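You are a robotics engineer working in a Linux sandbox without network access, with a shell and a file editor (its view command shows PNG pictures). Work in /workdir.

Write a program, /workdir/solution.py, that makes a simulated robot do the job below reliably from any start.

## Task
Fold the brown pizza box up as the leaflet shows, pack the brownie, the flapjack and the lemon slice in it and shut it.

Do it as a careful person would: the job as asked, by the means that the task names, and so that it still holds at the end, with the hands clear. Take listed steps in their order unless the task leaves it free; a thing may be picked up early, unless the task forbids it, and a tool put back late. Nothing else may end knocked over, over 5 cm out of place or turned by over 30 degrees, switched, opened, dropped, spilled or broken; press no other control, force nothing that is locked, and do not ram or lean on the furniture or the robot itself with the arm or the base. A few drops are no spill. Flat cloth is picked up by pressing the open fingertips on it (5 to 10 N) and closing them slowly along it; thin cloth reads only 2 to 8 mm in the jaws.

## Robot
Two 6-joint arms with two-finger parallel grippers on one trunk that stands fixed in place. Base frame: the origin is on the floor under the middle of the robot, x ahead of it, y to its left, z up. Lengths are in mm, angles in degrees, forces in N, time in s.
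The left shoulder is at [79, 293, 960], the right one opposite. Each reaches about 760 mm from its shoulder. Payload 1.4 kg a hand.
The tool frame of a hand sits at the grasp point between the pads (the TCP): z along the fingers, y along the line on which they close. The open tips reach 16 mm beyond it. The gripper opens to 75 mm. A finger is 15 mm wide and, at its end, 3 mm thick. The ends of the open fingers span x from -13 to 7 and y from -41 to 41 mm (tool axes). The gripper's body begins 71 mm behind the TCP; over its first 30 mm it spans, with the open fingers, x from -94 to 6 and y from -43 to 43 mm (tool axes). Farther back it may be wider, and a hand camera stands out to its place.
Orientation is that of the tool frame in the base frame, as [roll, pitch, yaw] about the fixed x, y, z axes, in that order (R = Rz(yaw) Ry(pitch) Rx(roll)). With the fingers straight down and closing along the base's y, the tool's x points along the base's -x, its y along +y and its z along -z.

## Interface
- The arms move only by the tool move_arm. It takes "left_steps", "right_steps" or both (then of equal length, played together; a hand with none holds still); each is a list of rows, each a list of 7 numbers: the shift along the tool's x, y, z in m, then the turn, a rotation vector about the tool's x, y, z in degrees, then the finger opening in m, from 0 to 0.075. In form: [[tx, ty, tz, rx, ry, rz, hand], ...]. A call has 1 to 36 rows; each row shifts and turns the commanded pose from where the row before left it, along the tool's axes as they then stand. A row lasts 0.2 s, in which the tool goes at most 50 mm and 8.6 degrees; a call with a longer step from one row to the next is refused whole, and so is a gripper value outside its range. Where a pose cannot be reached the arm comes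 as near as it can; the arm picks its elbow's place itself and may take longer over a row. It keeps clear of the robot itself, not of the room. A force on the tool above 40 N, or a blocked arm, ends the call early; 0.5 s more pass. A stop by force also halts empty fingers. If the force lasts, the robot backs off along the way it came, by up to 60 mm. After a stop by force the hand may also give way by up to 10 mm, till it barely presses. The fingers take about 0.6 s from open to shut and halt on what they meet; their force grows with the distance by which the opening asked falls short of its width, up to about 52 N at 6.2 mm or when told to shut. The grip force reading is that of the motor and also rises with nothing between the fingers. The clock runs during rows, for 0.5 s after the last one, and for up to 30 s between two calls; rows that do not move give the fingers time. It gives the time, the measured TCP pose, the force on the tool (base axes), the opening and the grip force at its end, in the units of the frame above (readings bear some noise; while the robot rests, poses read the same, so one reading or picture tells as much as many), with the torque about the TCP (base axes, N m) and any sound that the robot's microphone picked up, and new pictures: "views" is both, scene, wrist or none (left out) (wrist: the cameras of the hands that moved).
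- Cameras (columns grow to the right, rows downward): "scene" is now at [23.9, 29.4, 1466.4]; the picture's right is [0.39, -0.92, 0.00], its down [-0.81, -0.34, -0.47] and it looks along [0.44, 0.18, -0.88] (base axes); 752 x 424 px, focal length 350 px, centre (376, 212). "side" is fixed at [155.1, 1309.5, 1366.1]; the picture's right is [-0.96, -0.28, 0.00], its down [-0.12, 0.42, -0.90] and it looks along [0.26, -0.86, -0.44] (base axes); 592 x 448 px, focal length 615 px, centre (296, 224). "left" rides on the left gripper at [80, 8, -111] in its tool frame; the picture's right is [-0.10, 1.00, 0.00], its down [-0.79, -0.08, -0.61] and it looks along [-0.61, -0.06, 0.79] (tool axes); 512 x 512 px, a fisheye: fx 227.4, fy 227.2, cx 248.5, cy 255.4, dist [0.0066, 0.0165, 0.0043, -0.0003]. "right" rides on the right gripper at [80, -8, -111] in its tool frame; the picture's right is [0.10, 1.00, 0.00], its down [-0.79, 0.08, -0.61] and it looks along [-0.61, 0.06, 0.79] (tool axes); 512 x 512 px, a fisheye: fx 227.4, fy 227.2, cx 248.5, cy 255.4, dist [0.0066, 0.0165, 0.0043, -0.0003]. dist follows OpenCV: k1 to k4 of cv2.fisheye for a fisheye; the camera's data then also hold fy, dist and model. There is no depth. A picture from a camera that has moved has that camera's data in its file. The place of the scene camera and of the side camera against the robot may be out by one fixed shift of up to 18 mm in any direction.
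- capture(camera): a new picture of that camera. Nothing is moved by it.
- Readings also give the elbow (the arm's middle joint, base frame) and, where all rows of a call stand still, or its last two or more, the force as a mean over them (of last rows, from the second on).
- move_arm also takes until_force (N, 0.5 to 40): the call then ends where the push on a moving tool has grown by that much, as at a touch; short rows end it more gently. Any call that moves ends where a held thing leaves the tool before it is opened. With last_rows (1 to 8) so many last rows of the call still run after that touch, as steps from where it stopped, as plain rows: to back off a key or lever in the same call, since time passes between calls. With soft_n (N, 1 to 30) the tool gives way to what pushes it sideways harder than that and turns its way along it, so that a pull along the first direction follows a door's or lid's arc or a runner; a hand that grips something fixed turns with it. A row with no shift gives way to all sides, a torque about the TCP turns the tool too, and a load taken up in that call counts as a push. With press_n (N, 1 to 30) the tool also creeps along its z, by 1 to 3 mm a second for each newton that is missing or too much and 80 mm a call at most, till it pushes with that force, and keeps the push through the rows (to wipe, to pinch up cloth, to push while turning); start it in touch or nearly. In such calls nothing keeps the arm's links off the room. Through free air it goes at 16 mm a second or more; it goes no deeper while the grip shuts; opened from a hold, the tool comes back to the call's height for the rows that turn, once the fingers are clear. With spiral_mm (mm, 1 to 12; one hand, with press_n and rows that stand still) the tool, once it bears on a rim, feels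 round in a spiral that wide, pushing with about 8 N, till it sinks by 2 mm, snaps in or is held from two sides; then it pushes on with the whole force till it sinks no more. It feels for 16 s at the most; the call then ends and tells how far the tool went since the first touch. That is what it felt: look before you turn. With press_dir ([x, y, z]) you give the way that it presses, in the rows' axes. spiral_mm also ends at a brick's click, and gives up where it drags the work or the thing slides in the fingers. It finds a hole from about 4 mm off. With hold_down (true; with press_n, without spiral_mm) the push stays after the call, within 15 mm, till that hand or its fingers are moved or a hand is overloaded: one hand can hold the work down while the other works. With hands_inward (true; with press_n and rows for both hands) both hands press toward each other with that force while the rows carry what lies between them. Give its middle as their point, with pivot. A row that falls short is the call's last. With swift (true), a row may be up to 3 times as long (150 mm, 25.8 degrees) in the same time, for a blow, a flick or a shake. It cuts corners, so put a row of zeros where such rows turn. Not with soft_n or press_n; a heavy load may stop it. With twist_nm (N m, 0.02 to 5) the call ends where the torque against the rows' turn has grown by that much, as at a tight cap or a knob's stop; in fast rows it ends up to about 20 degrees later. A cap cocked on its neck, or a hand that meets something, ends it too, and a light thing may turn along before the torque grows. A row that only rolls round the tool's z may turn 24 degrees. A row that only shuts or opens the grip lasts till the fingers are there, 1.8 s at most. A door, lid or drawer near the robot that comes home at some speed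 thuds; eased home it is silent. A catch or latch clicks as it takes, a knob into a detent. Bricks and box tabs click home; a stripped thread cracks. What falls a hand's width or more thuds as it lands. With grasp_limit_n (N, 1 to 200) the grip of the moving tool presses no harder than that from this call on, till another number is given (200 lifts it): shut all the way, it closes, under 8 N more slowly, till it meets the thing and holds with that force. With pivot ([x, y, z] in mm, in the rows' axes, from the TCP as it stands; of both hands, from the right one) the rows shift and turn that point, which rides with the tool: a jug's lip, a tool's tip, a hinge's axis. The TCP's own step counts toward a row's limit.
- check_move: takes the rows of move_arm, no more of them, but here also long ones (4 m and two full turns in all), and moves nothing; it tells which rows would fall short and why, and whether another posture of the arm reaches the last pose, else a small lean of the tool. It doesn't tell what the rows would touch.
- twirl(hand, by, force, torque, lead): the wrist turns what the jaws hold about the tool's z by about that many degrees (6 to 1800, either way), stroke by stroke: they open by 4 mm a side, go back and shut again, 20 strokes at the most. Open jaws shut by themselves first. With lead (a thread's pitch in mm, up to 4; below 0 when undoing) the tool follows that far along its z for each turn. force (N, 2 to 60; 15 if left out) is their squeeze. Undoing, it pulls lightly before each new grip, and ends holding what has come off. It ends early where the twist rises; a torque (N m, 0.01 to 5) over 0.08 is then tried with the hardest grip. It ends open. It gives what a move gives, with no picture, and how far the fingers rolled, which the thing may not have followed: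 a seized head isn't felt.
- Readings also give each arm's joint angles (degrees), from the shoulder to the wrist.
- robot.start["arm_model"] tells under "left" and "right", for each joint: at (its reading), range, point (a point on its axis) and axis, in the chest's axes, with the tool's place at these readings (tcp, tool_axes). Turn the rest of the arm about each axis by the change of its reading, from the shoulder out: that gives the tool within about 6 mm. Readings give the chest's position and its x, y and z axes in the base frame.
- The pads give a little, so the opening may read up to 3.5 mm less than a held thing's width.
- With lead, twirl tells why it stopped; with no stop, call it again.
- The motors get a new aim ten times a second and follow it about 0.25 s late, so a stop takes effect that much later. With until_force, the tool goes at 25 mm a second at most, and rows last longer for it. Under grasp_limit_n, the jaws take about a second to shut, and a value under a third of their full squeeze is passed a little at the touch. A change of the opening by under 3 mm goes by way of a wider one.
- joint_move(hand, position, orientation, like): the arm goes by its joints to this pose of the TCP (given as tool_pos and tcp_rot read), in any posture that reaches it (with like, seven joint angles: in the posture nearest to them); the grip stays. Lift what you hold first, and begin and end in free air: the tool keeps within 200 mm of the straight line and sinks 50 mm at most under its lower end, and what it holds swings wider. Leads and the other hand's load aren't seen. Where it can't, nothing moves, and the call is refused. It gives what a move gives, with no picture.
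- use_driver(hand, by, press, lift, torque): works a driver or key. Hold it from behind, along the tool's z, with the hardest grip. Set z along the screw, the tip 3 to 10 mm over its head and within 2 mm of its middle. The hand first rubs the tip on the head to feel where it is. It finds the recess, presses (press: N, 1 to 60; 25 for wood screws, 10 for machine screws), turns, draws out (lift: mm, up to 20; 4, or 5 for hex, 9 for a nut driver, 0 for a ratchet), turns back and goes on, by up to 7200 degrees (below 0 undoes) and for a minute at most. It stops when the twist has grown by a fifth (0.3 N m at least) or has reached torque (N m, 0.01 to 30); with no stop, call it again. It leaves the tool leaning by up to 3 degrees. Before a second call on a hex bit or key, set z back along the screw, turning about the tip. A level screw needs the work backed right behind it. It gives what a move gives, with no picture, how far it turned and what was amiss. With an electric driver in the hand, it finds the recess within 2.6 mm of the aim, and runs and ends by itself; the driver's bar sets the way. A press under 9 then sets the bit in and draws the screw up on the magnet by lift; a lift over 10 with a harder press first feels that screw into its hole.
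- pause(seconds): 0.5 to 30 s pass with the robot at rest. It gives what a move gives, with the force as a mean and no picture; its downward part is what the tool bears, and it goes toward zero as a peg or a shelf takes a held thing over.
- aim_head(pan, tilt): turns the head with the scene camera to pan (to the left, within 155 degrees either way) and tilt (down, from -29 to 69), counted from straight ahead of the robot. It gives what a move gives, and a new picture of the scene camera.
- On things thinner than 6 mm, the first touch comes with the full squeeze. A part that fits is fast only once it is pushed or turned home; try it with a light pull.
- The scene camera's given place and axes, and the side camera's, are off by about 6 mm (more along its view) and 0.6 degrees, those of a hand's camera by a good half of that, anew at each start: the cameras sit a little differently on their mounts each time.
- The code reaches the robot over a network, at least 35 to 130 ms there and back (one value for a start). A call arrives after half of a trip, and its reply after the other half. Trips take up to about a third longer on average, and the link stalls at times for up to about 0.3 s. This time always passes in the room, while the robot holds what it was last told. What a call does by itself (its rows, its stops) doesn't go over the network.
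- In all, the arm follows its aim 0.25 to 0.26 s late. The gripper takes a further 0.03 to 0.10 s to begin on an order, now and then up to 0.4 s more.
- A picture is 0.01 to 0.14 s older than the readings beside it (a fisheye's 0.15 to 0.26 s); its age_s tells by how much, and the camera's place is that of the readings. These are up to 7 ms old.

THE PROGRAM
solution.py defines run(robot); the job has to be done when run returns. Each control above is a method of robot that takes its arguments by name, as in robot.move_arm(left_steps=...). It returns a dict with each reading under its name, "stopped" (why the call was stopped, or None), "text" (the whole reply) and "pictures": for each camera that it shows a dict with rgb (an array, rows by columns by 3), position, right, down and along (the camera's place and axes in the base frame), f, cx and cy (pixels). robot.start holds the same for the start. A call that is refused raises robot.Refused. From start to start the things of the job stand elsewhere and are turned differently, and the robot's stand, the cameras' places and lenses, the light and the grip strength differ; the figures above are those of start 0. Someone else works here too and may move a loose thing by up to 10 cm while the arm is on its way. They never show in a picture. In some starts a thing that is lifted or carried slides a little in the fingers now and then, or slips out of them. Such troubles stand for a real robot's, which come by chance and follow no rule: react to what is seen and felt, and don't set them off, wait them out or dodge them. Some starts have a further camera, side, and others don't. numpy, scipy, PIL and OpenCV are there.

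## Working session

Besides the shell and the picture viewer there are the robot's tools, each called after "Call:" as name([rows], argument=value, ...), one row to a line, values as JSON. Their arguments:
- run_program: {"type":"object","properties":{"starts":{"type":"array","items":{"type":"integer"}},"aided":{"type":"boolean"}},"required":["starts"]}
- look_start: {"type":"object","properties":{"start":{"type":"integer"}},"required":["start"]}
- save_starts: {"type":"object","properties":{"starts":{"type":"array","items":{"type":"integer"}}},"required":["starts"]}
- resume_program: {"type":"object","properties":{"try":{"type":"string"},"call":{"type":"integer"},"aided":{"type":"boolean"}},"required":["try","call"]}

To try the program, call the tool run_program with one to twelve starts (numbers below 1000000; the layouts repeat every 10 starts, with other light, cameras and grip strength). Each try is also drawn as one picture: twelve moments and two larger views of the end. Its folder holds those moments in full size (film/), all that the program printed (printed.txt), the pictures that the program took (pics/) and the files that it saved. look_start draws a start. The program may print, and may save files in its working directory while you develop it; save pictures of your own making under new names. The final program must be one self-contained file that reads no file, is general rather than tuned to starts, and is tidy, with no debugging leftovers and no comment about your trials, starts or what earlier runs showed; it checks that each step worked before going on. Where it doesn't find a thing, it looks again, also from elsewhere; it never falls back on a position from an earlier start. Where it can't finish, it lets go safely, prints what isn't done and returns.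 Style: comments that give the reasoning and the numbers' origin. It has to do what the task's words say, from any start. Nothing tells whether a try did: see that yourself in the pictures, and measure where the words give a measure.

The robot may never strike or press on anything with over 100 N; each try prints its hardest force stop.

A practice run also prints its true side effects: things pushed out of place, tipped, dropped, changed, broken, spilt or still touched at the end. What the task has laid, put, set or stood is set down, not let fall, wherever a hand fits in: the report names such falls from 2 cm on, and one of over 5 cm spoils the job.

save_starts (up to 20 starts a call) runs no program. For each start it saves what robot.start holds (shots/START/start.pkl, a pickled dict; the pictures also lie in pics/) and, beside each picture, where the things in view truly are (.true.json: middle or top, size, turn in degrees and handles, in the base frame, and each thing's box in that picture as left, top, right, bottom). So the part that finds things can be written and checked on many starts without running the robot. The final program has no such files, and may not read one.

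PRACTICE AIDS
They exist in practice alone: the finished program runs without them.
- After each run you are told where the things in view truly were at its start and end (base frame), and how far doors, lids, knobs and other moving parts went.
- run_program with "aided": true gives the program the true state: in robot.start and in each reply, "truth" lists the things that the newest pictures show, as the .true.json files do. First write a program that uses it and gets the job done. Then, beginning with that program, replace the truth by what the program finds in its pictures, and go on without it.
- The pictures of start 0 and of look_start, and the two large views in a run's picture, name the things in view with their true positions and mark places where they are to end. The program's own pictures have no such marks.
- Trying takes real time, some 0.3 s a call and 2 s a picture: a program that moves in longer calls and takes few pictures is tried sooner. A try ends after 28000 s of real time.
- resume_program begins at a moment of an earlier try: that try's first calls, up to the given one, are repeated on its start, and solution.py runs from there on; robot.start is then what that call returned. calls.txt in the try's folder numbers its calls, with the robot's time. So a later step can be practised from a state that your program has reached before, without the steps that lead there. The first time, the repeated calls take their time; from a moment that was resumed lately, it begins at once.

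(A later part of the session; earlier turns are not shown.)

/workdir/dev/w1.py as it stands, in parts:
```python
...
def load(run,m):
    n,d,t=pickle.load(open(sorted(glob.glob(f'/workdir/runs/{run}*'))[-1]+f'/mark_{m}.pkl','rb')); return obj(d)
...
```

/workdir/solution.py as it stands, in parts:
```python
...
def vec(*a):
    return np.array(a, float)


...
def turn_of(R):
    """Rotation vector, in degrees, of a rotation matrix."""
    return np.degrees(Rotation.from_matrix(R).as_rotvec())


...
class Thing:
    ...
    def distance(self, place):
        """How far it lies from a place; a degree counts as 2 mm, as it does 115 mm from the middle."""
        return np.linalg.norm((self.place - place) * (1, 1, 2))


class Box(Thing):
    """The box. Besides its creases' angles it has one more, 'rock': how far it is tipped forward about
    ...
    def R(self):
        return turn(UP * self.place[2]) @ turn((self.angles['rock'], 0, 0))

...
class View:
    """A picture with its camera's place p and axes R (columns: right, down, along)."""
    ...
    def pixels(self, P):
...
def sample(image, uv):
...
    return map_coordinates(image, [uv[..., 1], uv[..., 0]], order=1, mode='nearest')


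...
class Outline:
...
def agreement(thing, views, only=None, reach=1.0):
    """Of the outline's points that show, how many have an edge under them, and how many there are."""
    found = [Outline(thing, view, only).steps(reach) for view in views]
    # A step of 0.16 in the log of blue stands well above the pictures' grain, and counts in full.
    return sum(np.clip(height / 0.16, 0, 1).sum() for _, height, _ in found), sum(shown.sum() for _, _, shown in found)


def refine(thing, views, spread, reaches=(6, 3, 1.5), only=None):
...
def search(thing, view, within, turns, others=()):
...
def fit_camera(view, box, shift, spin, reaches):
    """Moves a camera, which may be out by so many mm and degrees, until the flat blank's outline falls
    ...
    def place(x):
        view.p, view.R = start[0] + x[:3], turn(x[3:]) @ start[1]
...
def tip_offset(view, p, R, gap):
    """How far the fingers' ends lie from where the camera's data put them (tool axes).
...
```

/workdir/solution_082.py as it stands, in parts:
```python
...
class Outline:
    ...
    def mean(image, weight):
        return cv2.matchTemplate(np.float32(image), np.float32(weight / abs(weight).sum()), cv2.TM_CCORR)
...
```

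View /workdir/runs/083_start2412/film.png

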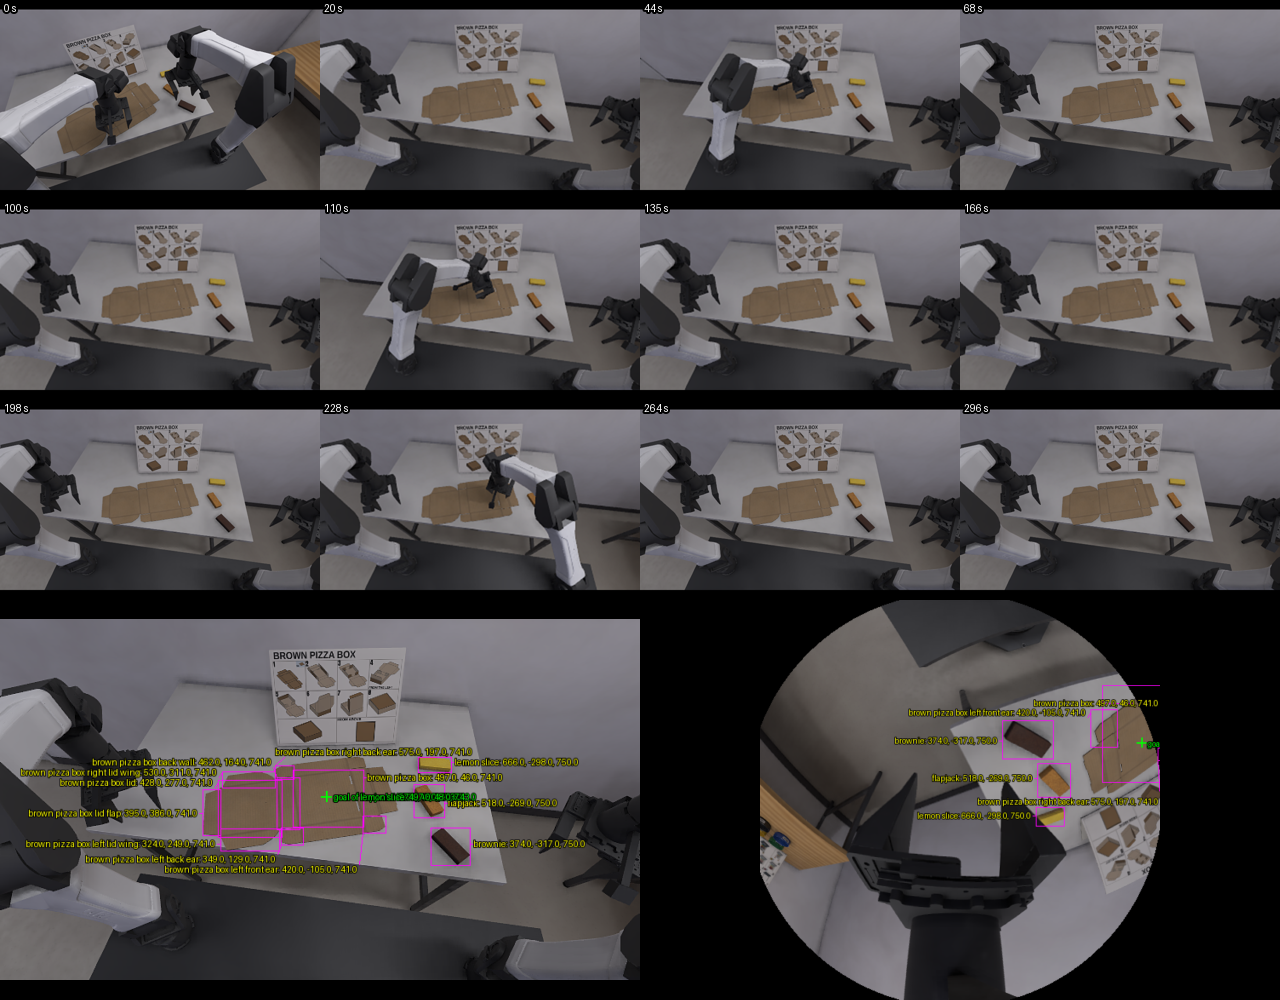

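```bash
cd /workdir; cat dev/c_see.py | sed -n 1,330p
```

```text
# ---------------------------------------------------------------- seeing

# Colours as the logs of red over blue ("warmth") and of red over green: light and shade leave these as they are.
# They are the medians over each thing's top in the cameras' pictures.
COLOURS = {'grey': (0, 0), 'card': (0.42, 0.16), 'brownie': (0.42, 0.28), 'flapjack': (0.93, 0.32), 'lemon slice': (1.04, 0.13)}
CRUMB = (0.28, 0.21)      # the brownie's underside, which shows if it has turned over in a fall
CAKES = ('brownie', 'flapjack', 'lemon slice')
WARM = 0.22      # half way from grey to card


class View:
    """A picture with its camera's place p and axes R (columns: right, down, along)."""

    def __init__(self, picture):
        self.lens = {k: v for k, v in picture.items() if k in ('f', 'fy', 'cx', 'cy', 'dist')}
        self.lens['cx'] -= 0.5       # the arrays count from a pixel's middle, the lens from its corner
        self.lens['cy'] -= 0.9
        self.p = vec(*picture['position'])
        self.R = Rotation.from_matrix(np.c_[picture['right'], picture['down'], picture['along']]).as_matrix()
        self.rgb = gaussian_filter(np.asarray(picture['rgb'], np.float32), (0.6, 0.6, 0))
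        # Most bright things in view (table, wall, leaflet) are grey, which tells the exposure and the colour cast.
        logs = np.log(self.rgb + 4)
        logs -= np.median(logs[logs[..., 2] > np.percentile(logs[..., 2], 85)], 0)
        self.blue, self.hue = logs[..., 2], logs[..., :1] - logs[..., :0:-1]
        self.warmth = self.hue[..., 0]
        dark = (self.blue < -0.8) & (self.warmth < 0.15)      # the hands, and what is in their way
        self.robot = cv2.dilate(cv2.morphologyEx(dark.astype(np.float32), cv2.MORPH_OPEN, np.ones((3, 3))), np.ones((5, 5)))

    def coloured(self, name):
        """Where the picture has a thing's colour."""
        hue = gaussian_filter(self.hue, (0.8, 0.8, 0))
        off = {n: np.linalg.norm((hue - c) * (1, 2), axis=2) for n, c in COLOURS.items()}
        # CRUMB counts only where it is dark: card that blurs into the table has much the same hue.
        off['brownie'] = np.minimum(off['brownie'], np.linalg.norm((hue - CRUMB) * (1, 2), axis=2) + (self.blue > -1.1))
        return np.float32((off[name] == np.min(list(off.values()), 0)) & (off[name] < 0.3))

    def pixels(self, P):
        """Where points of the room lie in the picture, through a pinhole or a fisheye."""
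        x, y, z = np.moveaxis((P - self.p) @ self.R, -1, 0)
        L = self.lens
        if 'dist' in L:
            r = np.hypot(x, y) + 1e-9
            t = np.arctan2(r, z)
            s = t * np.polyval([*L['dist'][::-1], 1], t * t) / r
        else:
            s = 1 / np.maximum(z, 1e-3)
        return np.stack([L['cx'] + L['f'] * x * s, L['cy'] + L.get('fy', L['f']) * y * s], -1)

    def ray(self, u, v):
        """The direction in the room that a pixel looks in."""
        L = self.lens
        x, y = (u - L['cx']) / L['f'], (v - L['cy']) / L.get('fy', L['f'])
        if 'dist' not in L:
            return self.R @ unit((x, y, 1))
        t = r = np.hypot(x, y) + 1e-9
        for _ in range(12):
            t = r / np.polyval([*L['dist'][::-1], 1], t * t)
        return self.R @ vec(np.sin(t) * x / r, np.sin(t) * y / r, np.cos(t))

    def shows(self, uv):
        """Whether pixels lie inside the picture; a fisheye's is round."""
        h, w = self.warmth.shape
        ok = (uv[..., 0] > 4) & (uv[..., 0] < w - 5) & (uv[..., 1] > 4) & (uv[..., 1] < h - 5)
        if 'dist' in self.lens:
            ok &= np.hypot(uv[..., 0] - self.lens['cx'], uv[..., 1] - self.lens['cy']) < 248
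        return ok


def sample(image, uv):
    """An image's values between its pixels."""
    return map_coordinates(image, [uv[..., 1], uv[..., 0]], order=1, mode='nearest')


def rims(thing, sides, pick):
    """Outline points in the room, each on the given side of its face's thickness."""
    R, t = thing.poses()
    face = thing.faces.face[pick]
    return np.einsum('nij,nj->ni', R[face], thing.faces.at[pick] + sides[:, None] * UP) + t[face]


class Outline:
    """Where a camera should see a thing's faces end in front of something else."""

    def __init__(self, thing, view, only=None):
        faces = thing.faces
        R, t = thing.poses()
        pick = np.nonzero(np.isin(faces.face, range(len(R)) if only is None else only))[0]
        P, N = rims(thing, np.zeros(len(pick)), pick), R[faces.face[pick], :, 2]
        O = np.einsum('nij,nj->ni', R[faces.face[pick]], faces.out[pick])
        w = np.cross(P - view.p, np.cross(N, O))
        w *= (np.where(np.sum(w * O, 1) < 0, -1, 1) / (np.linalg.norm(w, axis=1) + 1e-9))[:, None]
        sides = faces.half * np.sign(np.sum(w * N, 1))
        P = P + sides[:, None] * N
        # A ray just outside the outline has to pass every face, or meet it well behind.
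        rays = P + 1.5 * w - view.p
        behind = np.full(len(P), np.inf)
        for Rk, tk, hull in zip(R, t, faces.hulls):
            eye, d = (view.p - tk) @ Rk, rays @ Rk
            far = -eye[2] / np.where(abs(d[:, 2]) < 1e-9, 1e-9, d[:, 2])
            inside = ((eye[:2] + far[:, None] * d[:, :2]) @ hull[:, :2].T + hull[:, 2] < 0.5).all(1)
            behind = np.where(inside & (far > 0), np.minimum(behind, (far - 1) * np.linalg.norm(rays, axis=1)), behind)
        uv = view.pixels(P)
        keep = (behind > 12) & view.shows(uv)
        self.view, self.pick, self.sides, self.uv = view, pick[keep], sides[keep], uv[keep]
        self.clear = np.isinf(behind[keep])
        along = view.pixels(P[keep] + np.cross(N, O)[keep]) - self.uv
        self.m = np.c_[along[:, 1], -along[:, 0]] / (np.linalg.norm(along, axis=1)[:, None] + 1e-9)
        self.m *= np.where(np.sum(self.m * (view.pixels((P + w)[keep]) - self.uv), 1) < 0, -1, 1)[:, None]

    def steps(self, reach):
        """The best step across the outline within so many pixels: its place, its height, and whether
        the thing shows there at all. Card and cakes are darker in blue than the table, and a cut
        edge is darker than the card behind it."""
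        view, s = self.view, np.arange(-reach - 3.5, reach + 3.51, 0.5)
        X = self.uv[:, None] + s[None, :, None] * self.m[:, None]
        along = self.m[:, None, ::-1] * (1.5, -1.5)
        blue = sum(sample(view.blue, X + k * along) for k in (-1, 0, 1)) / 3
        warm = sample(view.warmth, X)
        inner, outer = warm[:, :-12], warm[:, 12:]
        fitting = (inner > WARM) & np.where(self.clear[:, None], inner - outer > 0.15, outer > WARM)
        score = (blue[:, 8:-4] - blue[:, 4:-8]) * fitting
        # Among clear steps the nearer is preferred; a parabola then places it between the samples.
        k, rows = (np.minimum(score, 0.25 + 0.3 * score) * (1 - 0.3 * (s[6:-6] / (reach + 1)) ** 2)).argmax(1), np.arange(len(X))
        k = k.clip(1, score.shape[1] - 2)
        a, b, c = score[rows, k - 1], score[rows, k], score[rows, k + 1]
        d = s[6:-6][k] + np.clip(0.25 * (a - c) / np.minimum(a - 2 * b + c, -1e-6), -0.5, 0.5)
        hidden = sample(view.robot, self.uv) > 0.3
        return self.uv + d[:, None] * self.m, np.where(hidden, 0, b), ~hidden


def agreement(thing, views, only=None, reach=1.0):
    """Of the outline's points that show, how many have an edge under them, and how many there are."""
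    found = [Outline(thing, view, only).steps(reach) for view in views]
    # A step of 0.16 in the log of blue stands well above the pictures' grain, and counts in full.
    return sum(np.clip(height / 0.16, 0, 1).sum() for _, height, _ in found), sum(shown.sum() for _, _, shown in found)


def refine(thing, views, spread, reaches=(6, 3, 1.5), only=None):
    """Fits a thing's place and some of its angles to the edges in the pictures. `spread` tells by how much each of
    them may be off: 'place' (x, y, yaw), or a crease. Each round looks for edges within fewer pixels (`reaches`);
    `only` limits it to some of the faces."""
    names = [n for n in spread if n != 'place']
    start = np.r_[thing.place, [thing.angles[n] for n in names]]
    size = np.r_[spread['place'], [spread[n] for n in names]]

    def posed(x):
        return thing.moved(x[:3], **dict(zip(names, x[3:])))
    x = start
    for reach in reaches:
        marks = []
        for view in views:
            line = Outline(posed(x), view, only)
            found, height, _ = line.steps(reach)
            ok = height > 0.1
            marks.append((view, line.sides[ok], line.pick[ok], found[ok], line.m[ok] * np.where(line.clear[ok], 1, 0.5)[:, None]))

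        def misfit(x):
            now = posed(x)
            return np.concatenate([np.sum((view.pixels(rims(now, sides, pick)) - found) * m, 1)
                                   for view, sides, pick, found, m in marks] + [(x - start) / size])
        x = least_squares(misfit, x, loss='cauchy', f_scale=max(0.5, reach / 4), x_scale=size, max_nfev=25).x
        x = x.clip(start - 6 * size, start + 6 * size)      # an angle that the picture hardly shows would run away
    return posed(x)


def scan(box, views, name, least=0):
    """Tries a crease at all angles, the front and the back wall together with the creases that hang on
    them. The likeliest few are fitted, and that is kept whose edges are then best seen."""
    lids = [dict(back=a, lid=b) for a in range(0, 96, 6) for b in range(0, 97, 4)]
    # Unless the inner wall is right in, the front wall springs back by 40 degrees or more.
    tries = {'front': [dict(front=a, top=b / 2, inner=b / 2) for a in range(0, 51, 5) for b in range(0, 121, 10)]
             + [dict(front=90, top=80, inner=100)],
             'back': [angles for angles in lids if sum(angles.values()) < 100],      # a lid that is open
             'lid': lids                                                             # or one that may be shut
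             }.get(name, [{name: a} for a in range(least, 88 if 'side' in name else 125 if 'ear' in name else 100, 3)])

    def merit(box, reach=1.5):
        hits, count = agreement(box, views, family(next(iter(tries[0]))), reach)
        return hits - 0.45 * count      # a point without an edge costs nearly as much as one with an edge gains
    boxes = [box.moved(**angles) for angles in tries]
    if len(tries[0]) > 1:
        spread = {'place': (3, 3, 2), **dict.fromkeys(tries[0], 5.0)}
        boxes = [refine(b, views, spread, (4, 2)) for b in sorted(boxes, key=lambda b: merit(b, 4))[-5:]]
    return max(boxes, key=merit)


CELL = 3.0      # mm a pixel in pictures of the table from straight above


def from_above(view, low, high):
    """Points of a patch of the table, where they lie in the picture, and whether they show."""
    x, y = np.meshgrid(np.arange(low[0], high[0], CELL), np.arange(low[1], high[1], CELL))
    P = np.stack([x, y, np.full_like(x, TABLE)], -1)
    uv = view.pixels(P)
    return P, uv, view.shows(uv) & ((P - view.p) @ view.R[:, 2] > 0)


def shadow(thing, view, low, shape, grow=0.0):
    """The part of a patch of the table that a thing hides from a camera."""
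    mask = np.zeros(shape, np.uint8)
    for P in thing.corners():
        d = P - view.p
        d[:, 2] = np.minimum(d[:, 2], -30)
        flat = view.p[:2] + d[:, :2] * ((TABLE - view.p[2]) / d[:, 2:])
        cv2.fillPoly(mask, [np.round((flat - low) / CELL * 16).astype(np.int32)], 1, shift=4)
    return cv2.distanceTransform(1 - mask, cv2.DIST_L2, 3) * CELL <= grow


def search(thing, view, within, turns, others=()):
    """Slides the thing's shape over the table, `within` so many mm in x and y and at each of the turns; what the
    `others` hide is left out. Returns the best place and a score of 1 at most: how much of a 12 mm rim inside its
    outline is dark or brown, and outside it is not, times the share of its middle that has its colour."""
    size = 12 * CELL + max(np.linalg.norm(P[:, :2] - thing.place[:2], axis=1).max() + 1.5 * (P[:, 2].max() - TABLE)
                           for P in thing.corners())
    low = thing.place[:2] - size
    P, uv, shown = from_above(view, low - within, low + 2 * size + within)
    solid = np.float32((view.warmth > WARM) | (view.blue < -0.55))
    if thing.name == 'card':      # cakes count as part of the box, since they may lie in it
        own = np.float32(view.warmth > WARM)
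    else:                         # for a cake, card and the other cakes count as ground
        own = view.coloured(thing.name)
        ground = sum(view.coloured(n) for n in ('card', *CAKES) if n != thing.name)
        solid *= 1 - cv2.morphologyEx(ground, cv2.MORPH_OPEN, np.ones((5, 5)))
    shown &= sample(view.robot * (1 - cv2.dilate(own, np.ones((9, 9)))), uv) < 0.5
    for other in others:
        shown &= ~shadow(other, view, low - within, shown.shape, 6)
    solid, own = (2 * sample(solid, uv) - 1) * shown, np.where(shown, sample(own, uv), 0.3)

    def mean(image, weight):
        return cv2.matchTemplate(np.float32(image), np.float32(weight / abs(weight).sum()), cv2.TM_CCORR)
    best = (-np.inf, None)
    for spin in turns:
        mask = shadow(thing.moved(thing.place + (0, 0, spin)), view, low, (int(2 * size / CELL),) * 2).astype(np.uint8)
        inside, outside = (cv2.distanceTransform(m, cv2.DIST_L2, 3) * CELL for m in (mask, 1 - mask))
        rim = np.where(mask, inside < 13, -1.0 * (outside < 13))
        score = mean(solid, rim) * np.minimum(1.4 * mean(own, 1.0 * (inside > 9)), 1)
        row, column = np.unravel_index(score.argmax(), score.shape)
        if score.max() > best[0]:
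            best = score.max(), thing.moved(thing.place + (*(vec(column, row) * CELL - within), spin))
    return best[1], best[0]


def table_edges(view):
    """The x of the table's near edge and the y of its right end: long straight steps from grey up to white."""
    P, uv, shown = from_above(view, (170, -650), (700, 500))
    blue = sample(view.blue, uv)
    grey = shown & (sample(view.warmth, uv) < WARM)

    def edge(blue, grey):
        step = np.clip(blue[:, 4:] - blue[:, :-4], 0, 0.3) * (grey[:, 4:] & grey[:, :-4] & (blue[:, 4:] > -0.35))
        return gaussian_filter(step.sum(0), 1).argmax() + 2
    near = edge(blue, grey)
    return P[0, near, 0], P[edge(blue[:200, near:].T, grey[:200, near:].T), 0, 1]


def fit_camera(view, box, shift, spin, reaches):
    """Moves a camera, which may be out by so many mm and degrees, until the flat blank's outline falls
    on its picture. Returns the fit's information matrix, or None where the outline is not there."""
    prior = np.repeat((shift, spin), 3) / 0.3      # against a scatter of 0.3 pixels
    start, x = (view.p, view.R), np.zeros(6)

    def place(x):
        view.p, view.R = start[0] + x[:3], turn(x[3:]) @ start[1]
    for reach in reaches:
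        line = Outline(box, view)
        found, height, _ = line.steps(reach)
        ok = height > 0.15
        P = rims(box, line.sides[ok], line.pick[ok])

        def misfit(x):
            place(x)
            return np.r_[np.sum((view.pixels(P) - found[ok]) * line.m[ok], 1), x / prior]
        fit = least_squares(misfit, x, loss='cauchy', f_scale=max(0.5, reach / 6))
        x = fit.x
        place(x)
    if np.sum(abs(fit.fun[:-6]) < 0.7) < max(70, 0.65 * ok.sum()):
        place(np.zeros(6))
        return None
    return fit.jac.T @ fit.jac


def tip_offset(view, p, R, gap):
    """How far the fingers' ends lie from where the camera's data put them (tool axes).
    Each finger's end is the topmost point of a dark shape; it is the corner at x = 7."""
    rays = []
    half = gap / 2 + 1.5
    for s in (-1, 1):
        guess = view.pixels(p + R @ vec(7, s * half, 16))
        u, v = np.meshgrid(np.arange(-14, 14, 0.25), np.arange(-14, 14, 0.25))
        grey = sample(view.rgb[..., 0], np.stack([u + guess[0], v + guess[1]], -1))
        dark, light = np.percentile(grey, 3), np.median(grey[:40])
        shape = grey < (dark + light) / 2
        label = cv2.connectedComponents(shape.astype(np.uint8))[1]
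        if light < 1.7 * dark or not shape[-1].any():
            return None
        shape = label == np.bincount(label[-1][shape[-1]]).argmax()
        top = np.nonzero(shape.any(1))[0][0]
        if top < 4 or top > 96:
            return None
        rays.append(view.ray(guess[0] + u[top:top + 4][shape[top:top + 4]].mean(), guess[1] + v[top, 0]))
    far = np.linalg.lstsq(np.c_[-rays[0], rays[1]], 2 * half * R[:, 1], rcond=None)[0]
    return R.T @ (view.p + (far[0] * rays[0] + far[1] * rays[1]) / 2 - p) - vec(7, 0, 16)


# How far an arm's faults may be expected to go: joint zeros, base, camera (degrees and mm).
FAULT_SIZE = vec(1.5, 1.5, 1.5, 2.5, 2, 2.5, 6, 6, 6, 1, 1, 1, 4, 4, 4, 1, 1, 2)


def calibrate(arms, places, sightings):
    """Fits both arms' faults, and the places where the blank has lain, to the hand cameras' views of it."""
    def misfit(x):
        boxes, out = [Box(*place) for place in x[36:].reshape(-1, 3)], []
        for hand, q, way, (lens_p, lens_R), k, (p_in_box, R_in_box), weight in sightings:
            p, R = arms[hand].mount(q, way, x[:18] if hand == 'left' else x[18:36])
            out.append(weight @ np.r_[p + R @ lens_p - boxes[k].at(*p_in_box), turn_of(R @ lens_R @ (boxes[k].R @ R_in_box).T)])
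        return np.r_[np.ravel(out), x[:36] / np.tile(FAULT_SIZE, 2), (x[36:] - np.ravel(places)) / 30]

    start = np.r_[arms['left'].fault, arms['right'].fault, np.ravel(places)]
    fit = least_squares(misfit, start, loss='soft_l1', f_scale=2, ftol=1e-4)
    arms['left'].fault, arms['right'].fault = fit.x[:18], fit.x[18:36]
    LOG('resid', fit.fun[:6 * len(sightings)].reshape(-1, 6).std(0))   #D
    return list(fit.x[36:].reshape(-1, 3))
```

```bash
cd /workdir; cat runs/083_start2412/pics/006_left.json; python3 - <<'E'
import cv2,numpy as np
d='/workdir/runs/083_start2412/pics/'
a=[cv2.imread(d+n+'.png') for n in ('006_left','009_left','011_left','015_right','018_right','020_right')]
cv2.imwrite('/workdir/tmp/a.png',np.vstack([np.hstack(a[:3]),np.hstack(a[3:])]))
E
```

```text
{"position": [365.9, 155.1, 1008.2], "right": [0.5365, 0.8437, 0.0136], "down": [0.5992, -0.3922, 0.698], "along": [0.5942, -0.3664, -0.716], "f": 227.4, "cx": 248.5, "cy": 255.4, "fy": 227.2, "dist": [0.0066, 0.0165, 0.0043, -0.0003], "model": "fisheye", "age_s": 0.187}
```

View /workdir/tmp/a.png

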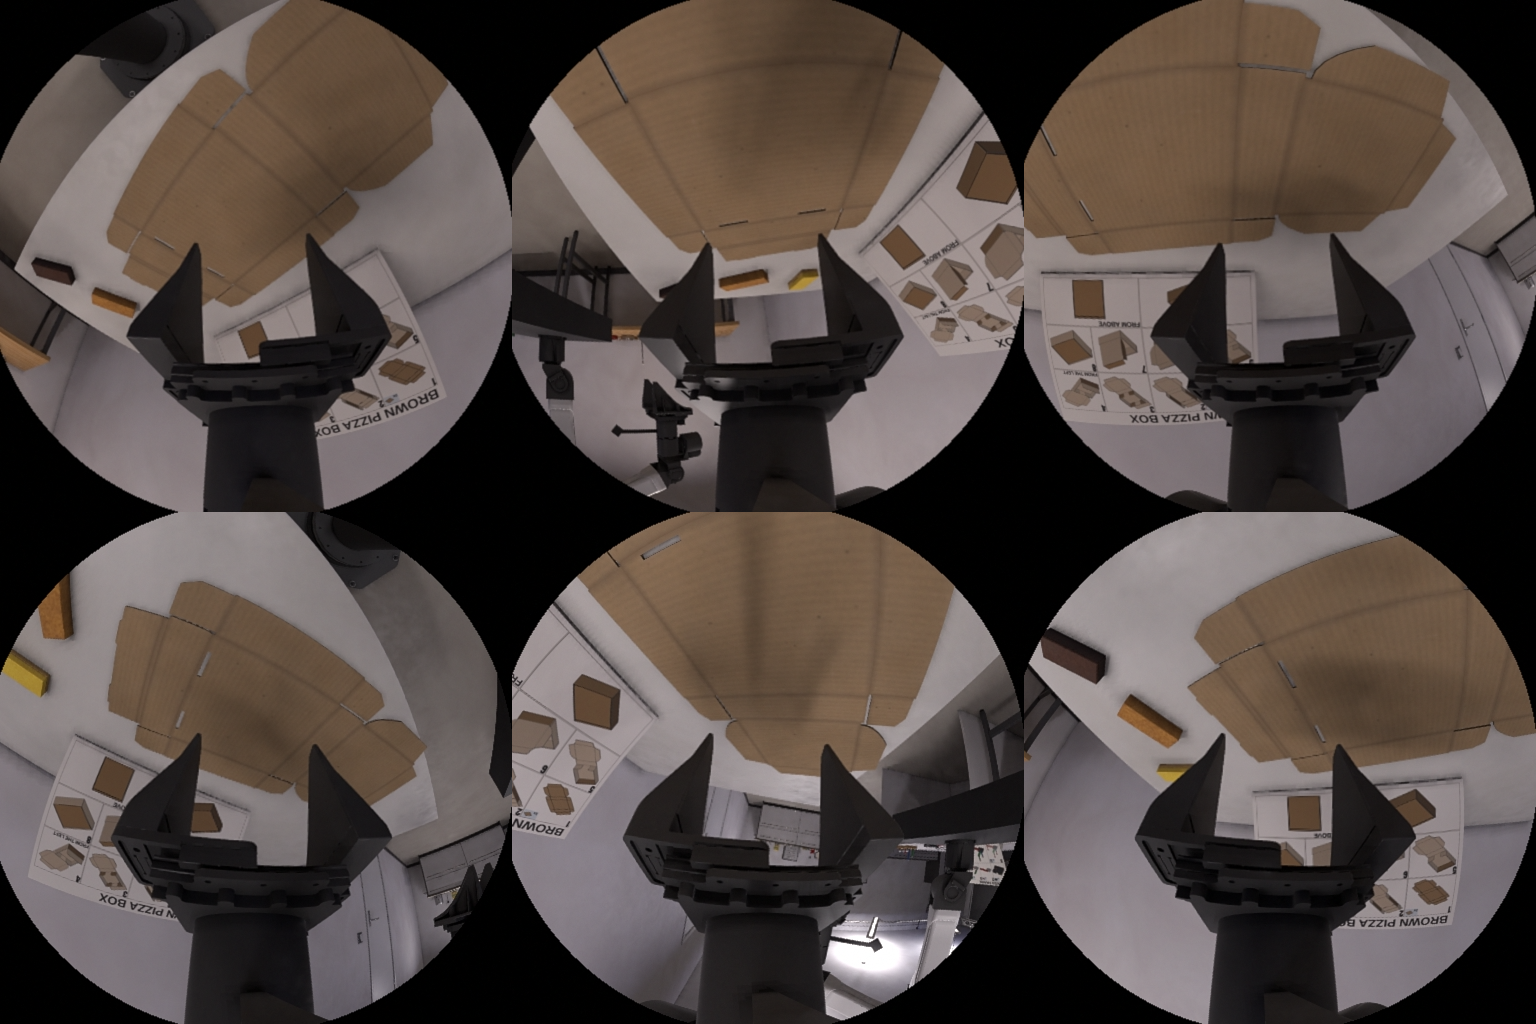

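```bash
cd /workdir; cat > /tmp/sv.py <<'E'
import sys, json, copy, glob, importlib.util, numpy as np, cv2
spec=importlib.util.spec_from_file_location('S',sys.argv[1]); S=importlib.util.module_from_spec(spec); spec.loader.exec_module(S)
d=sys.argv[2]
def pic(n):
    j=json.load(open(f'{d}/pics/{n}.json')); j['rgb']=cv2.imread(f'{d}/pics/{n}.png')[...,::-1]; return j
v=S.View(pic('004_scene'))
b,score=S.search(S.Box(480,150,0),v,S.vec(220,320),np.arange(-60,61,5))
print('scene',b.place,score)
b=S.refine(b,[v],{'place':(20,20,10)},(4,2,1.5)); print(b.place)
for n in ('023_scene','042_scene'):
    v=S.View(pic(n)); b2,score=S.search(S.Box(480,150,0),v,S.vec(220,320),np.arange(-60,61,5)); b2=S.refine(b2,[v],{'place':(20,20,10)},(4,2,1.5)); print(n,b2.place,score,b2.distance(b.place))
for n in ('006_left','009_left','011_left','015_right','018_right','020_right'):
    view=S.View(pic(n))
    s,sc=S.search(b,view,S.vec(75,75),np.arange(-12,13,3))
    for blank in (b,s):
        seen=copy.copy(view)
        info=S.fit_camera(seen,blank,20,6,(22,14,8,5,3))
        h,c=S.agreement(blank,[seen])
        print(n,blank.place.round(1),round(sc,2),info is not None,round(h),c,round(h/c,2),(seen.p-view.p).round(1),S.turn_of(seen.R@view.R.T).round(1))
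E
python3 /tmp/sv.py solution.py runs/083_start2412; echo; python3 /tmp/sv.py solution.py runs/082_start102
```

```text
scene [500.  52.  15.] 0.5632112
[501.51759802  52.52281919  17.20836729]
023_scene [501.52496563  52.45717937  17.213369  ] 0.5616479 0.06680521259779765
042_scene [501.49824591  52.48809034  17.22129829] 0.5610169 0.04742825796585938
006_left [501.5  52.5  17.2] 0.51 True 250 267 0.93 [-6.9  7.1  7.9] [3.1 1.4 1.5]
006_left [516.5  13.5  17.2] 0.51 True 250 267 0.93 [  8.1 -31.9   7.9] [3.1 1.4 1.5]
009_left [501.5  52.5  17.2] 0.23 True 165 179 0.92 [-2.1 21.8 -2.3] [3.1 2.7 2.3]
009_left [507.5 -22.5  14.2] 0.23 True 165 179 0.92 [ 11.4 -50.1  -2.3] [ 3.1  2.6 -0.7]
011_left [501.5  52.5  17.2] 0.43 True 238 261 0.91 [-2.9 -3.8 -1.1] [2.6 1.4 1. ]
011_left [525.5  34.5  20.2] 0.43 True 238 261 0.91 [ 19.3 -29.6  -1.1] [2.6 1.4 4. ]
015_right [501.5  52.5  17.2] 0.5 True 276 296 0.93 [4.7 0.4 0.9] [ 0.5 -0.9  1.2]
015_right [495.5  46.5  17.2] 0.5 True 276 296 0.93 [-1.3 -5.6  0.9] [ 0.5 -0.9  1.2]
018_right [501.5  52.5  17.2] 0.36 True 221 242 0.91 [9.4 3.1 3.1] [ 0.4 -1.1  1. ]
018_right [489.5  31.5  17.2] 0.36 True 221 242 0.91 [ -2.6 -17.9   3.1] [ 0.4 -1.1  1. ]
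020_right [501.5  52.5  17.2] 0.38 True 162 165 0.98 [-2.6  2.   1.9] [ 0.1 -0.2  1.2]
020_right [501.5  49.5  17.2] 0.38 True 162 165 0.98 [-2.6 -1.   1.9] [ 0.1 -0.2  1.2]

scene [509.  40.  15.] 0.7679788
[507.5456482   40.83976168  15.86170949]
023_scene [507.56474448  40.76574728  15.86196365] 0.7700179 0.07643989858425279Traceback (most recent call last):
  File "/tmp/sv.py", line 11, in <module>
    v=S.View(pic(n)); b2,score=S.search(S.Box(480,150,0),v,S.vec(220,320),np.arange(-60,61,5)); b2=S.refine(b2,[v],{'place':(20,20,10)},(4,2,1.5)); print(n,b2.place,score,b2.distance(b.place))
             ~~~^^^
  File "/tmp/sv.py", line 5, in pic
    j=json.load(open(f'{d}/pics/{n}.json')); j['rgb']=cv2.imread(f'{d}/pics/{n}.png')[...,::-1]; return j
                ~~~~^^^^^^^^^^^^^^^^^^^^^^
FileNotFoundError: [Errno 2] No such file or directory: 'runs/082_start102/pics/042_scene.json'
```

```bash
cd /workdir; cat > /tmp/tp.py <<'E'
import sys, json, copy, glob, importlib.util, numpy as np, cv2
spec=importlib.util.spec_from_file_location('S',sys.argv[1]); S=importlib.util.module_from_spec(spec); spec.loader.exec_module(S)
from scipy.spatial.transform import Rotation
def tool(view,hand):
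    s=1 if hand=='left' else -1
    M=Rotation.from_matrix(np.c_[[-.10*s,1,0],[-.79,-.08*s,-.61],[-.61,-.06*s,.79]]).as_matrix()
    R=view.R@M.T
    return view.p-R@np.array([80,8*s,-111.]),R
def pic(f):
    j=json.load(open(f[:-4]+'.json')); j['rgb']=cv2.imread(f)[...,::-1]; return j
if __name__=='__main__':
  for d in sys.argv[2:]:
    tiles=[]
    for f in sorted(glob.glob(d+'/pics/0[012]*_[lr]*.png'))[2:8]:
        hand='left' if 'left' in f else 'right'
        view=S.View(pic(f)); p,R=tool(view,hand)
        out=[]
        for s in (-1,1):
            guess=view.pixels(p+R@S.vec(7,s*39,16))
            u,v=np.meshgrid(np.arange(-14,14,.25),np.arange(-14,14,.25))
            grey=S.sample(view.rgb[...,0],np.stack([u+guess[0],v+guess[1]],-1))
            dark,light=np.percentile(grey,3),np.median(grey[:40])
            shape=grey<(dark+light)/2
            label=cv2.connectedComponents(shape.astype(np.uint8))[1]
            top=None
            if shape[-1].any():
                sh=label==np.bincount(label[-1][shape[-1]]).argmax(); top=np.nonzero(sh.any(1))[0][0]
            out.append((guess.round(1),round(dark),round(light),top))
            tiles.append(np.uint8(np.clip(grey*1.5,0,255)))
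        print(f[-14:],out,S.tip_offset(view,p,R,75))
    cv2.imwrite('/workdir/tmp/a.png',np.hstack(tiles))
E
python3 /tmp/tp.py solution.py runs/082_start102 runs/083_start2412; cat runs/083_start2412/pics/000_left.json; grep -n "def mount" -A22 dev/a_core.py; grep -n "opening" dev/*.py | head -30
```

```text
s/006_left.png [(array([188.7, 230. ]), 33, 140, np.int64(58)), (array([306.7, 219.7]), 31, 97, np.int64(57))] [ 2.38043784  0.26482891 -4.56528228]
s/009_left.png [(array([188.7, 230. ]), 35, 135, np.int64(56)), (array([306.7, 219.7]), 31, 138, np.int64(58))] [ 2.58386614  0.19844477 -4.73424685]
s/011_left.png [(array([188.7, 230. ]), 33, 120, np.int64(58)), (array([306.7, 219.7]), 32, 97, np.int64(58))] [ 2.2261978   0.25640392 -4.45782001]
/015_right.png [(array([189.3, 219.7]), 44, 121, np.int64(79)), (array([307.3, 230. ]), 43, 120, np.int64(74))] [-2.29520422  1.80395909 -2.44779542]
/018_right.png [(array([189.3, 219.7]), 40, 150, np.int64(80)), (array([307.3, 230. ]), 39, 123, np.int64(76))] [-2.42289493  1.93373523 -2.69292843]
/020_right.png [(array([189.3, 219.7]), 46, 174, np.int64(80)), (array([307.3, 230. ]), 40, 103, np.int64(76))] [-2.42668404  1.85194481 -2.69966728]
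s/006_left.png [(array([188.7, 230. ]), 110, 113, np.int64(95)), (array([306.7, 219.7]), 68, 79, np.int64(106))] None
s/009_left.png [(array([188.7, 230. ]), 104, 118, np.int64(0)), (array([306.7, 219.7]), 76, 111, np.int64(106))] None
s/011_left.png [(array([188.7, 230. ]), 87, 95, np.int64(101)), (array([306.7, 219.7]), 71, 75, np.int64(107))] None
/015_right.png [(array([189.3, 219.7]), 31, 100, np.int64(60)), (array([307.3, 230. ]), 28, 94, np.int64(64))] [-0.8095727   5.62187642  0.3251227 ]
/018_right.png [(array([189.3, 219.7]), 34, 154, np.int64(60)), (array([307.3, 230. ]), 34, 119, np.int64(64))] [-0.86600147  5.61896944  0.41916864]
/020_right.png [(array([189.3, 219.7]), 30, 156, np.int64(60)), (array([307.3, 230. ]), 30, 92, np.int64(64))] [-0.78732427  5.62919536  0.28906744]
{"position": [186.8, 65.6, 1059.9], "right": [0.1057, 0.9944, -0.0029], "down": [0.7843, -0.0815, 0.6149], "along": [0.6113, -0.0673, -0.7886], "f": 227.4, "cx": 248.5, "cy": 255.4, "fy": 227.2, "dist": [0.0066, 0.0165, 0.0043, -0.0003], "model": "fisheye", "age_s": 0.184}148:    def mount(self, q, way, fault):
149-        """True pose of the tool frame that the camera's data refer to."""
150-        _, _, p, R = links(self.hand, q + fault[:6] - PLAY * way)
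151-        B = turn(fault[9:12])
152-        p, R = B @ (p - BASE_MIDDLE) + BASE_MIDDLE + fault[6:9], B @ R
153-        return p + R @ fault[12:15], R @ turn(fault[15:18])
154-
155-    def pose(self, q=None):
156-        """True pose of the tip, now or at the given joint readings."""
157-        p, R = self.mount(self.q if q is None else q, self.way, self.fault)
158-        return p + R @ (TIP + self.fingers), R
159-
160-    def solve(self, p, R):
161-        """Joint readings (backlash aside) that bring the tip to a pose, and the room left."""
162-        f = self.fault
163-        Rf = R @ turn(f[15:18]).T
164-        pf = p - R @ (TIP + self.fingers) - Rf @ f[12:15]
165-        B = turn(f[9:12])
166-        q, room = joints_for(self.hand, B.T @ (pf - f[6:9] - BASE_MIDDLE) + BASE_MIDDLE, B.T @ Rf)
167-        q = q - f[:6]
168-        return q, min(room, (q - RANGE[:, 0]).min(), (RANGE[:, 1] - q).min())
169-
170-    def order(self, p, R, push):
dev/a_core.py:146:        self.opening = reading[self.hand + '_finger_gap']
dev/a_core.py:195:        """Takes a new joint order. Returns the tool's shift and turn from the last one, and the opening."""
dev/a_core.py:209:    """A pose on a hand's way, with the fingers' opening if that is to change. speed is in mm a row; push is the force
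dev/a_core.py:239:        """Cuts ways into joint orders, one a row, each with its opening."""
dev/a_core.py:246:            # Besides its way, a row may bring up to 7 degrees, 3 N and 25 mm of opening, which the soft arm follows.
dev/a_core.py:298:            if self.arms[hand].opening > way.gap - 8:
dev/d_job0.py:92:        tip = tip_offset(view, *view.tool, arm.opening)
dev/d_job0.py:212:        if arm.opening > arm.gap + 1:
dev/d_job0.py:213:            self.release(hand, Way(p, R, min(arm.opening + 30, 75)), grasp_limit_n=200)
dev/f_fold.py:302:        if self.arms[hand].opening < 0.6:      # one layer of card reads about 2.4 mm
dev/f_fold.py:380:            p = vec(*(p - (32 - arm.opening) / 2 * O)[:2], TABLE + CARD + 1)
dev/f_fold.py:386:            if arm.opening < 11:
dev/f_fold.py:388:        if not 6 < arm.opening < 11:      # three layers of card are 8.7 mm
dev/f_fold.py:422:        (p, R), gap = arm.pose(), max(arm.opening, 22)
dev/f_fold.py:463:        if not 5 < self.arms['right'].opening < 12:
dev/g_lid.py:43:        if self.arms['right'].opening < 5:
dev/g_lid.py:139:        if self.arms['left'].opening < 0.6:
dev/h_cake.py:157:        if abs(arm.opening - CAKE[2]) < 4:
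dev/h_cake.py:160:        if not 35 < arm.opening < 44:
dev/h_cake.py:190:        self.play({'right': [(arm.told, max(50.0, arm.opening + 5))]}, rest=3, grasp_limit_n=200)
dev/h_cake.py:197:        if self.taken and 35 < arm.opening < 44:
dev/z_dev.py:44:    LOG(' ', j.robot.n, tag, h[0], 'at', j.box.local(a.pose()[0]), 'miss', j.miss(h) @ j.box.R, 'F', a.force @ j.box.R, 'gap', a.opening)
dev/z_dev.py:91:    a = j.arms[h]; p, R = a.pose(); b = j.box; o = R[:, 1] * a.opening / 2
dev/z_dev.py:92:    LOG('  ', j.robot.n, tag, 'grip', j.last[h + '_grasp_force'], 'gap', a.opening, 'tips', b.local(p - o), b.local(p + o), 'F', a.force @ b.R)
```

```bash
cd /workdir; cat > /tmp/tq.py <<'E'
import sys, re, glob, os, numpy as np, cv2
sys.argv=['x','/workdir/solution_082.py']; sys.path.insert(0,'/tmp')
from tp import S, tool, pic
runs={}
for d in sorted(glob.glob('/workdir/runs/0[678]*_start*')):
    if os.path.exists(d+'/pics/006_left.png') and os.path.exists(d+'/pics/015_right.png'): runs[int(d.split('start')[-1])]=d
print(len(runs))
res=[]
for st,d in sorted(runs.items()):
    for hand,names in (('left',('006','009','011')),('right',('015','018','020'))):
        offs=[]
        for n in names:
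            f=f'{d}/pics/{n}_{hand}.png'
            if not os.path.exists(f): continue
            view=S.View(pic(f)); p,R=tool(view,hand)
            for s in (-1,1):
                guess=view.pixels(p+R@S.vec(7,s*39,16))
                u,v=np.meshgrid(np.arange(-30,30,.5),np.arange(-30,30,.5))
                grey=S.sample(view.rgb[...,0],np.stack([u+guess[0],v+guess[1]],-1))
                dark,light=np.percentile(grey,3),np.median(grey[:40])
                shape=grey<(dark+light)/2
                label=cv2.connectedComponents(shape.astype(np.uint8))[1]
                if not shape[-1].any(): continue
                sh=label==np.bincount(label[-1][shape[-1]]).argmax(); top=np.nonzero(sh.any(1))[0][0]
                offs.append((u[top][sh[top]].mean(),v[top,0]))
        res.append((st,hand,*np.median(offs,0)))
a=np.array([r[2:] for r in res]); print('mean',a.mean(0),'sd',a.std(0),'min',a.min(0),'max',a.max(0))
for r in sorted(res,key=lambda r:-max(abs(r[2]),abs(r[3])))[:14]: print(r[0],r[1],round(r[2],1),round(r[3],1))
E
python3 /tmp/tq.py; sed -n 100,147p dev/a_core.py
```

```text
60
mean [-0.16666667  3.55625   ] sd [3.12297156 3.17583035] min [-6.875 -3.   ] max [10.875 12.75 ]
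2412 left 4.0 12.8
22 left 10.9 3.5
29 right -0.1 10.8
42 left -5.1 10.2
104 right 1.8 10.0
89 right 1.5 9.5
103 right -4.9 8.8
106 right -0.4 8.8
90 right 8.5 -1.2
36 left 1.6 8.0
46 left 1.1 8.0
74 right -0.5 8.0
90 left -0.4 8.0
2412 right 8.0 1.8
    s, x, z = SIDE[hand], R[:, 0], R[:, 2]
    w = p - 166.3 * z - 44 * x - (60, 300 * s, 960)
    swing = np.arctan2(w[1], w[0])
    out = vec(np.cos(swing), np.sin(swing), 0)
    pitch = np.arctan2(z @ out, z[2]) % (2 * np.pi)
    r, h = w @ out - 20 - 74 * np.sin(pitch), w[2] - 74 * np.cos(pitch)
    bend = np.arccos(np.clip((r * r + h * h - UPPER ** 2 - FORE ** 2) / (2 * UPPER * FORE), -1, 1))
    lean = np.arctan2(r, h) - np.arctan2(FORE * np.sin(bend), UPPER + FORE * np.cos(bend))
    x0 = np.cos(pitch) * out - np.sin(pitch) * UP
    q = np.degrees([-s * swing, lean, bend, pitch - lean - bend,
                    np.arccos(np.clip(s * (z[0] * out[1] - z[1] * out[0]), -1, 1)),
                    -s * np.arctan2(np.cross(x0, x) @ z, x0 @ x)]) + vec(0, 0, KINK, -KINK, 0, 0)
    return q, min((q - RANGE[:, 0]).min(), (RANGE[:, 1] - q).min(), (UPPER + FORE - np.hypot(r, h) - 12) / 1.5)


# ---------------------------------------------------------------- the arms

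TIP = vec(0, 0, 16)                                # middle of the fingers' ends, from the TCP
PLAY = vec(0.17, 0.0, 0.0, 0.13, 0.22, 0.26)       # half the gears' backlash, as the hand cameras measure it
STIFF = np.radians(vec(80, 80, 80, 10, 10, 10))    # N m a degree, from the joints' lag under a known force
BASE_MIDDLE = vec(400, 0, 800)                     # a base's tilt is counted about the middle of the work


class Arm:
    """One arm: how it differs from a faultless one, its friction, and what it was last told.

    All poses outside this class are true poses of the fingers' ends ("the tip")."""

    def __init__(self, hand, reading):
        self.hand = hand
        self.fault = np.zeros(18)      # joint zeros (6), shift and turn of the base (6) and of the camera (6)
        self.fingers = np.zeros(3)     # where the camera sees the tip, against where it should be
        self.drag = np.array([[0.4, 1.2, 1.1, 0.8, 0.7, 0.6]] * 2)   # lag by friction, down and up; see learn_drag
        self.way = np.zeros(6)         # the way that each joint last went
        self.gap = 75.0
        self.read(reading)
        self.told = self.q.copy()      # the last joint order
        self.aim = self.pose()         # the pose that it was meant to bring about,
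        self.aim_q = self.q.copy()     # that pose's joint angles,
        self.push = np.zeros(6)        # and the force and torque that the tip was to exert there

    def read(self, reading):
        """The pose reads finer than the joint angles, so the joints are taken from it."""
        R = Rotation.from_euler('xyz', reading[self.hand + '_tcp_rot'], degrees=True).as_matrix()
        self.q = joints_for(self.hand, vec(*reading[self.hand + '_tool_pos']), R)[0]
        self.force = vec(*reading.get(self.hand + '_mean force', reading[self.hand + '_contact_force']))
        self.opening = reading[self.hand + '_finger_gap']
```

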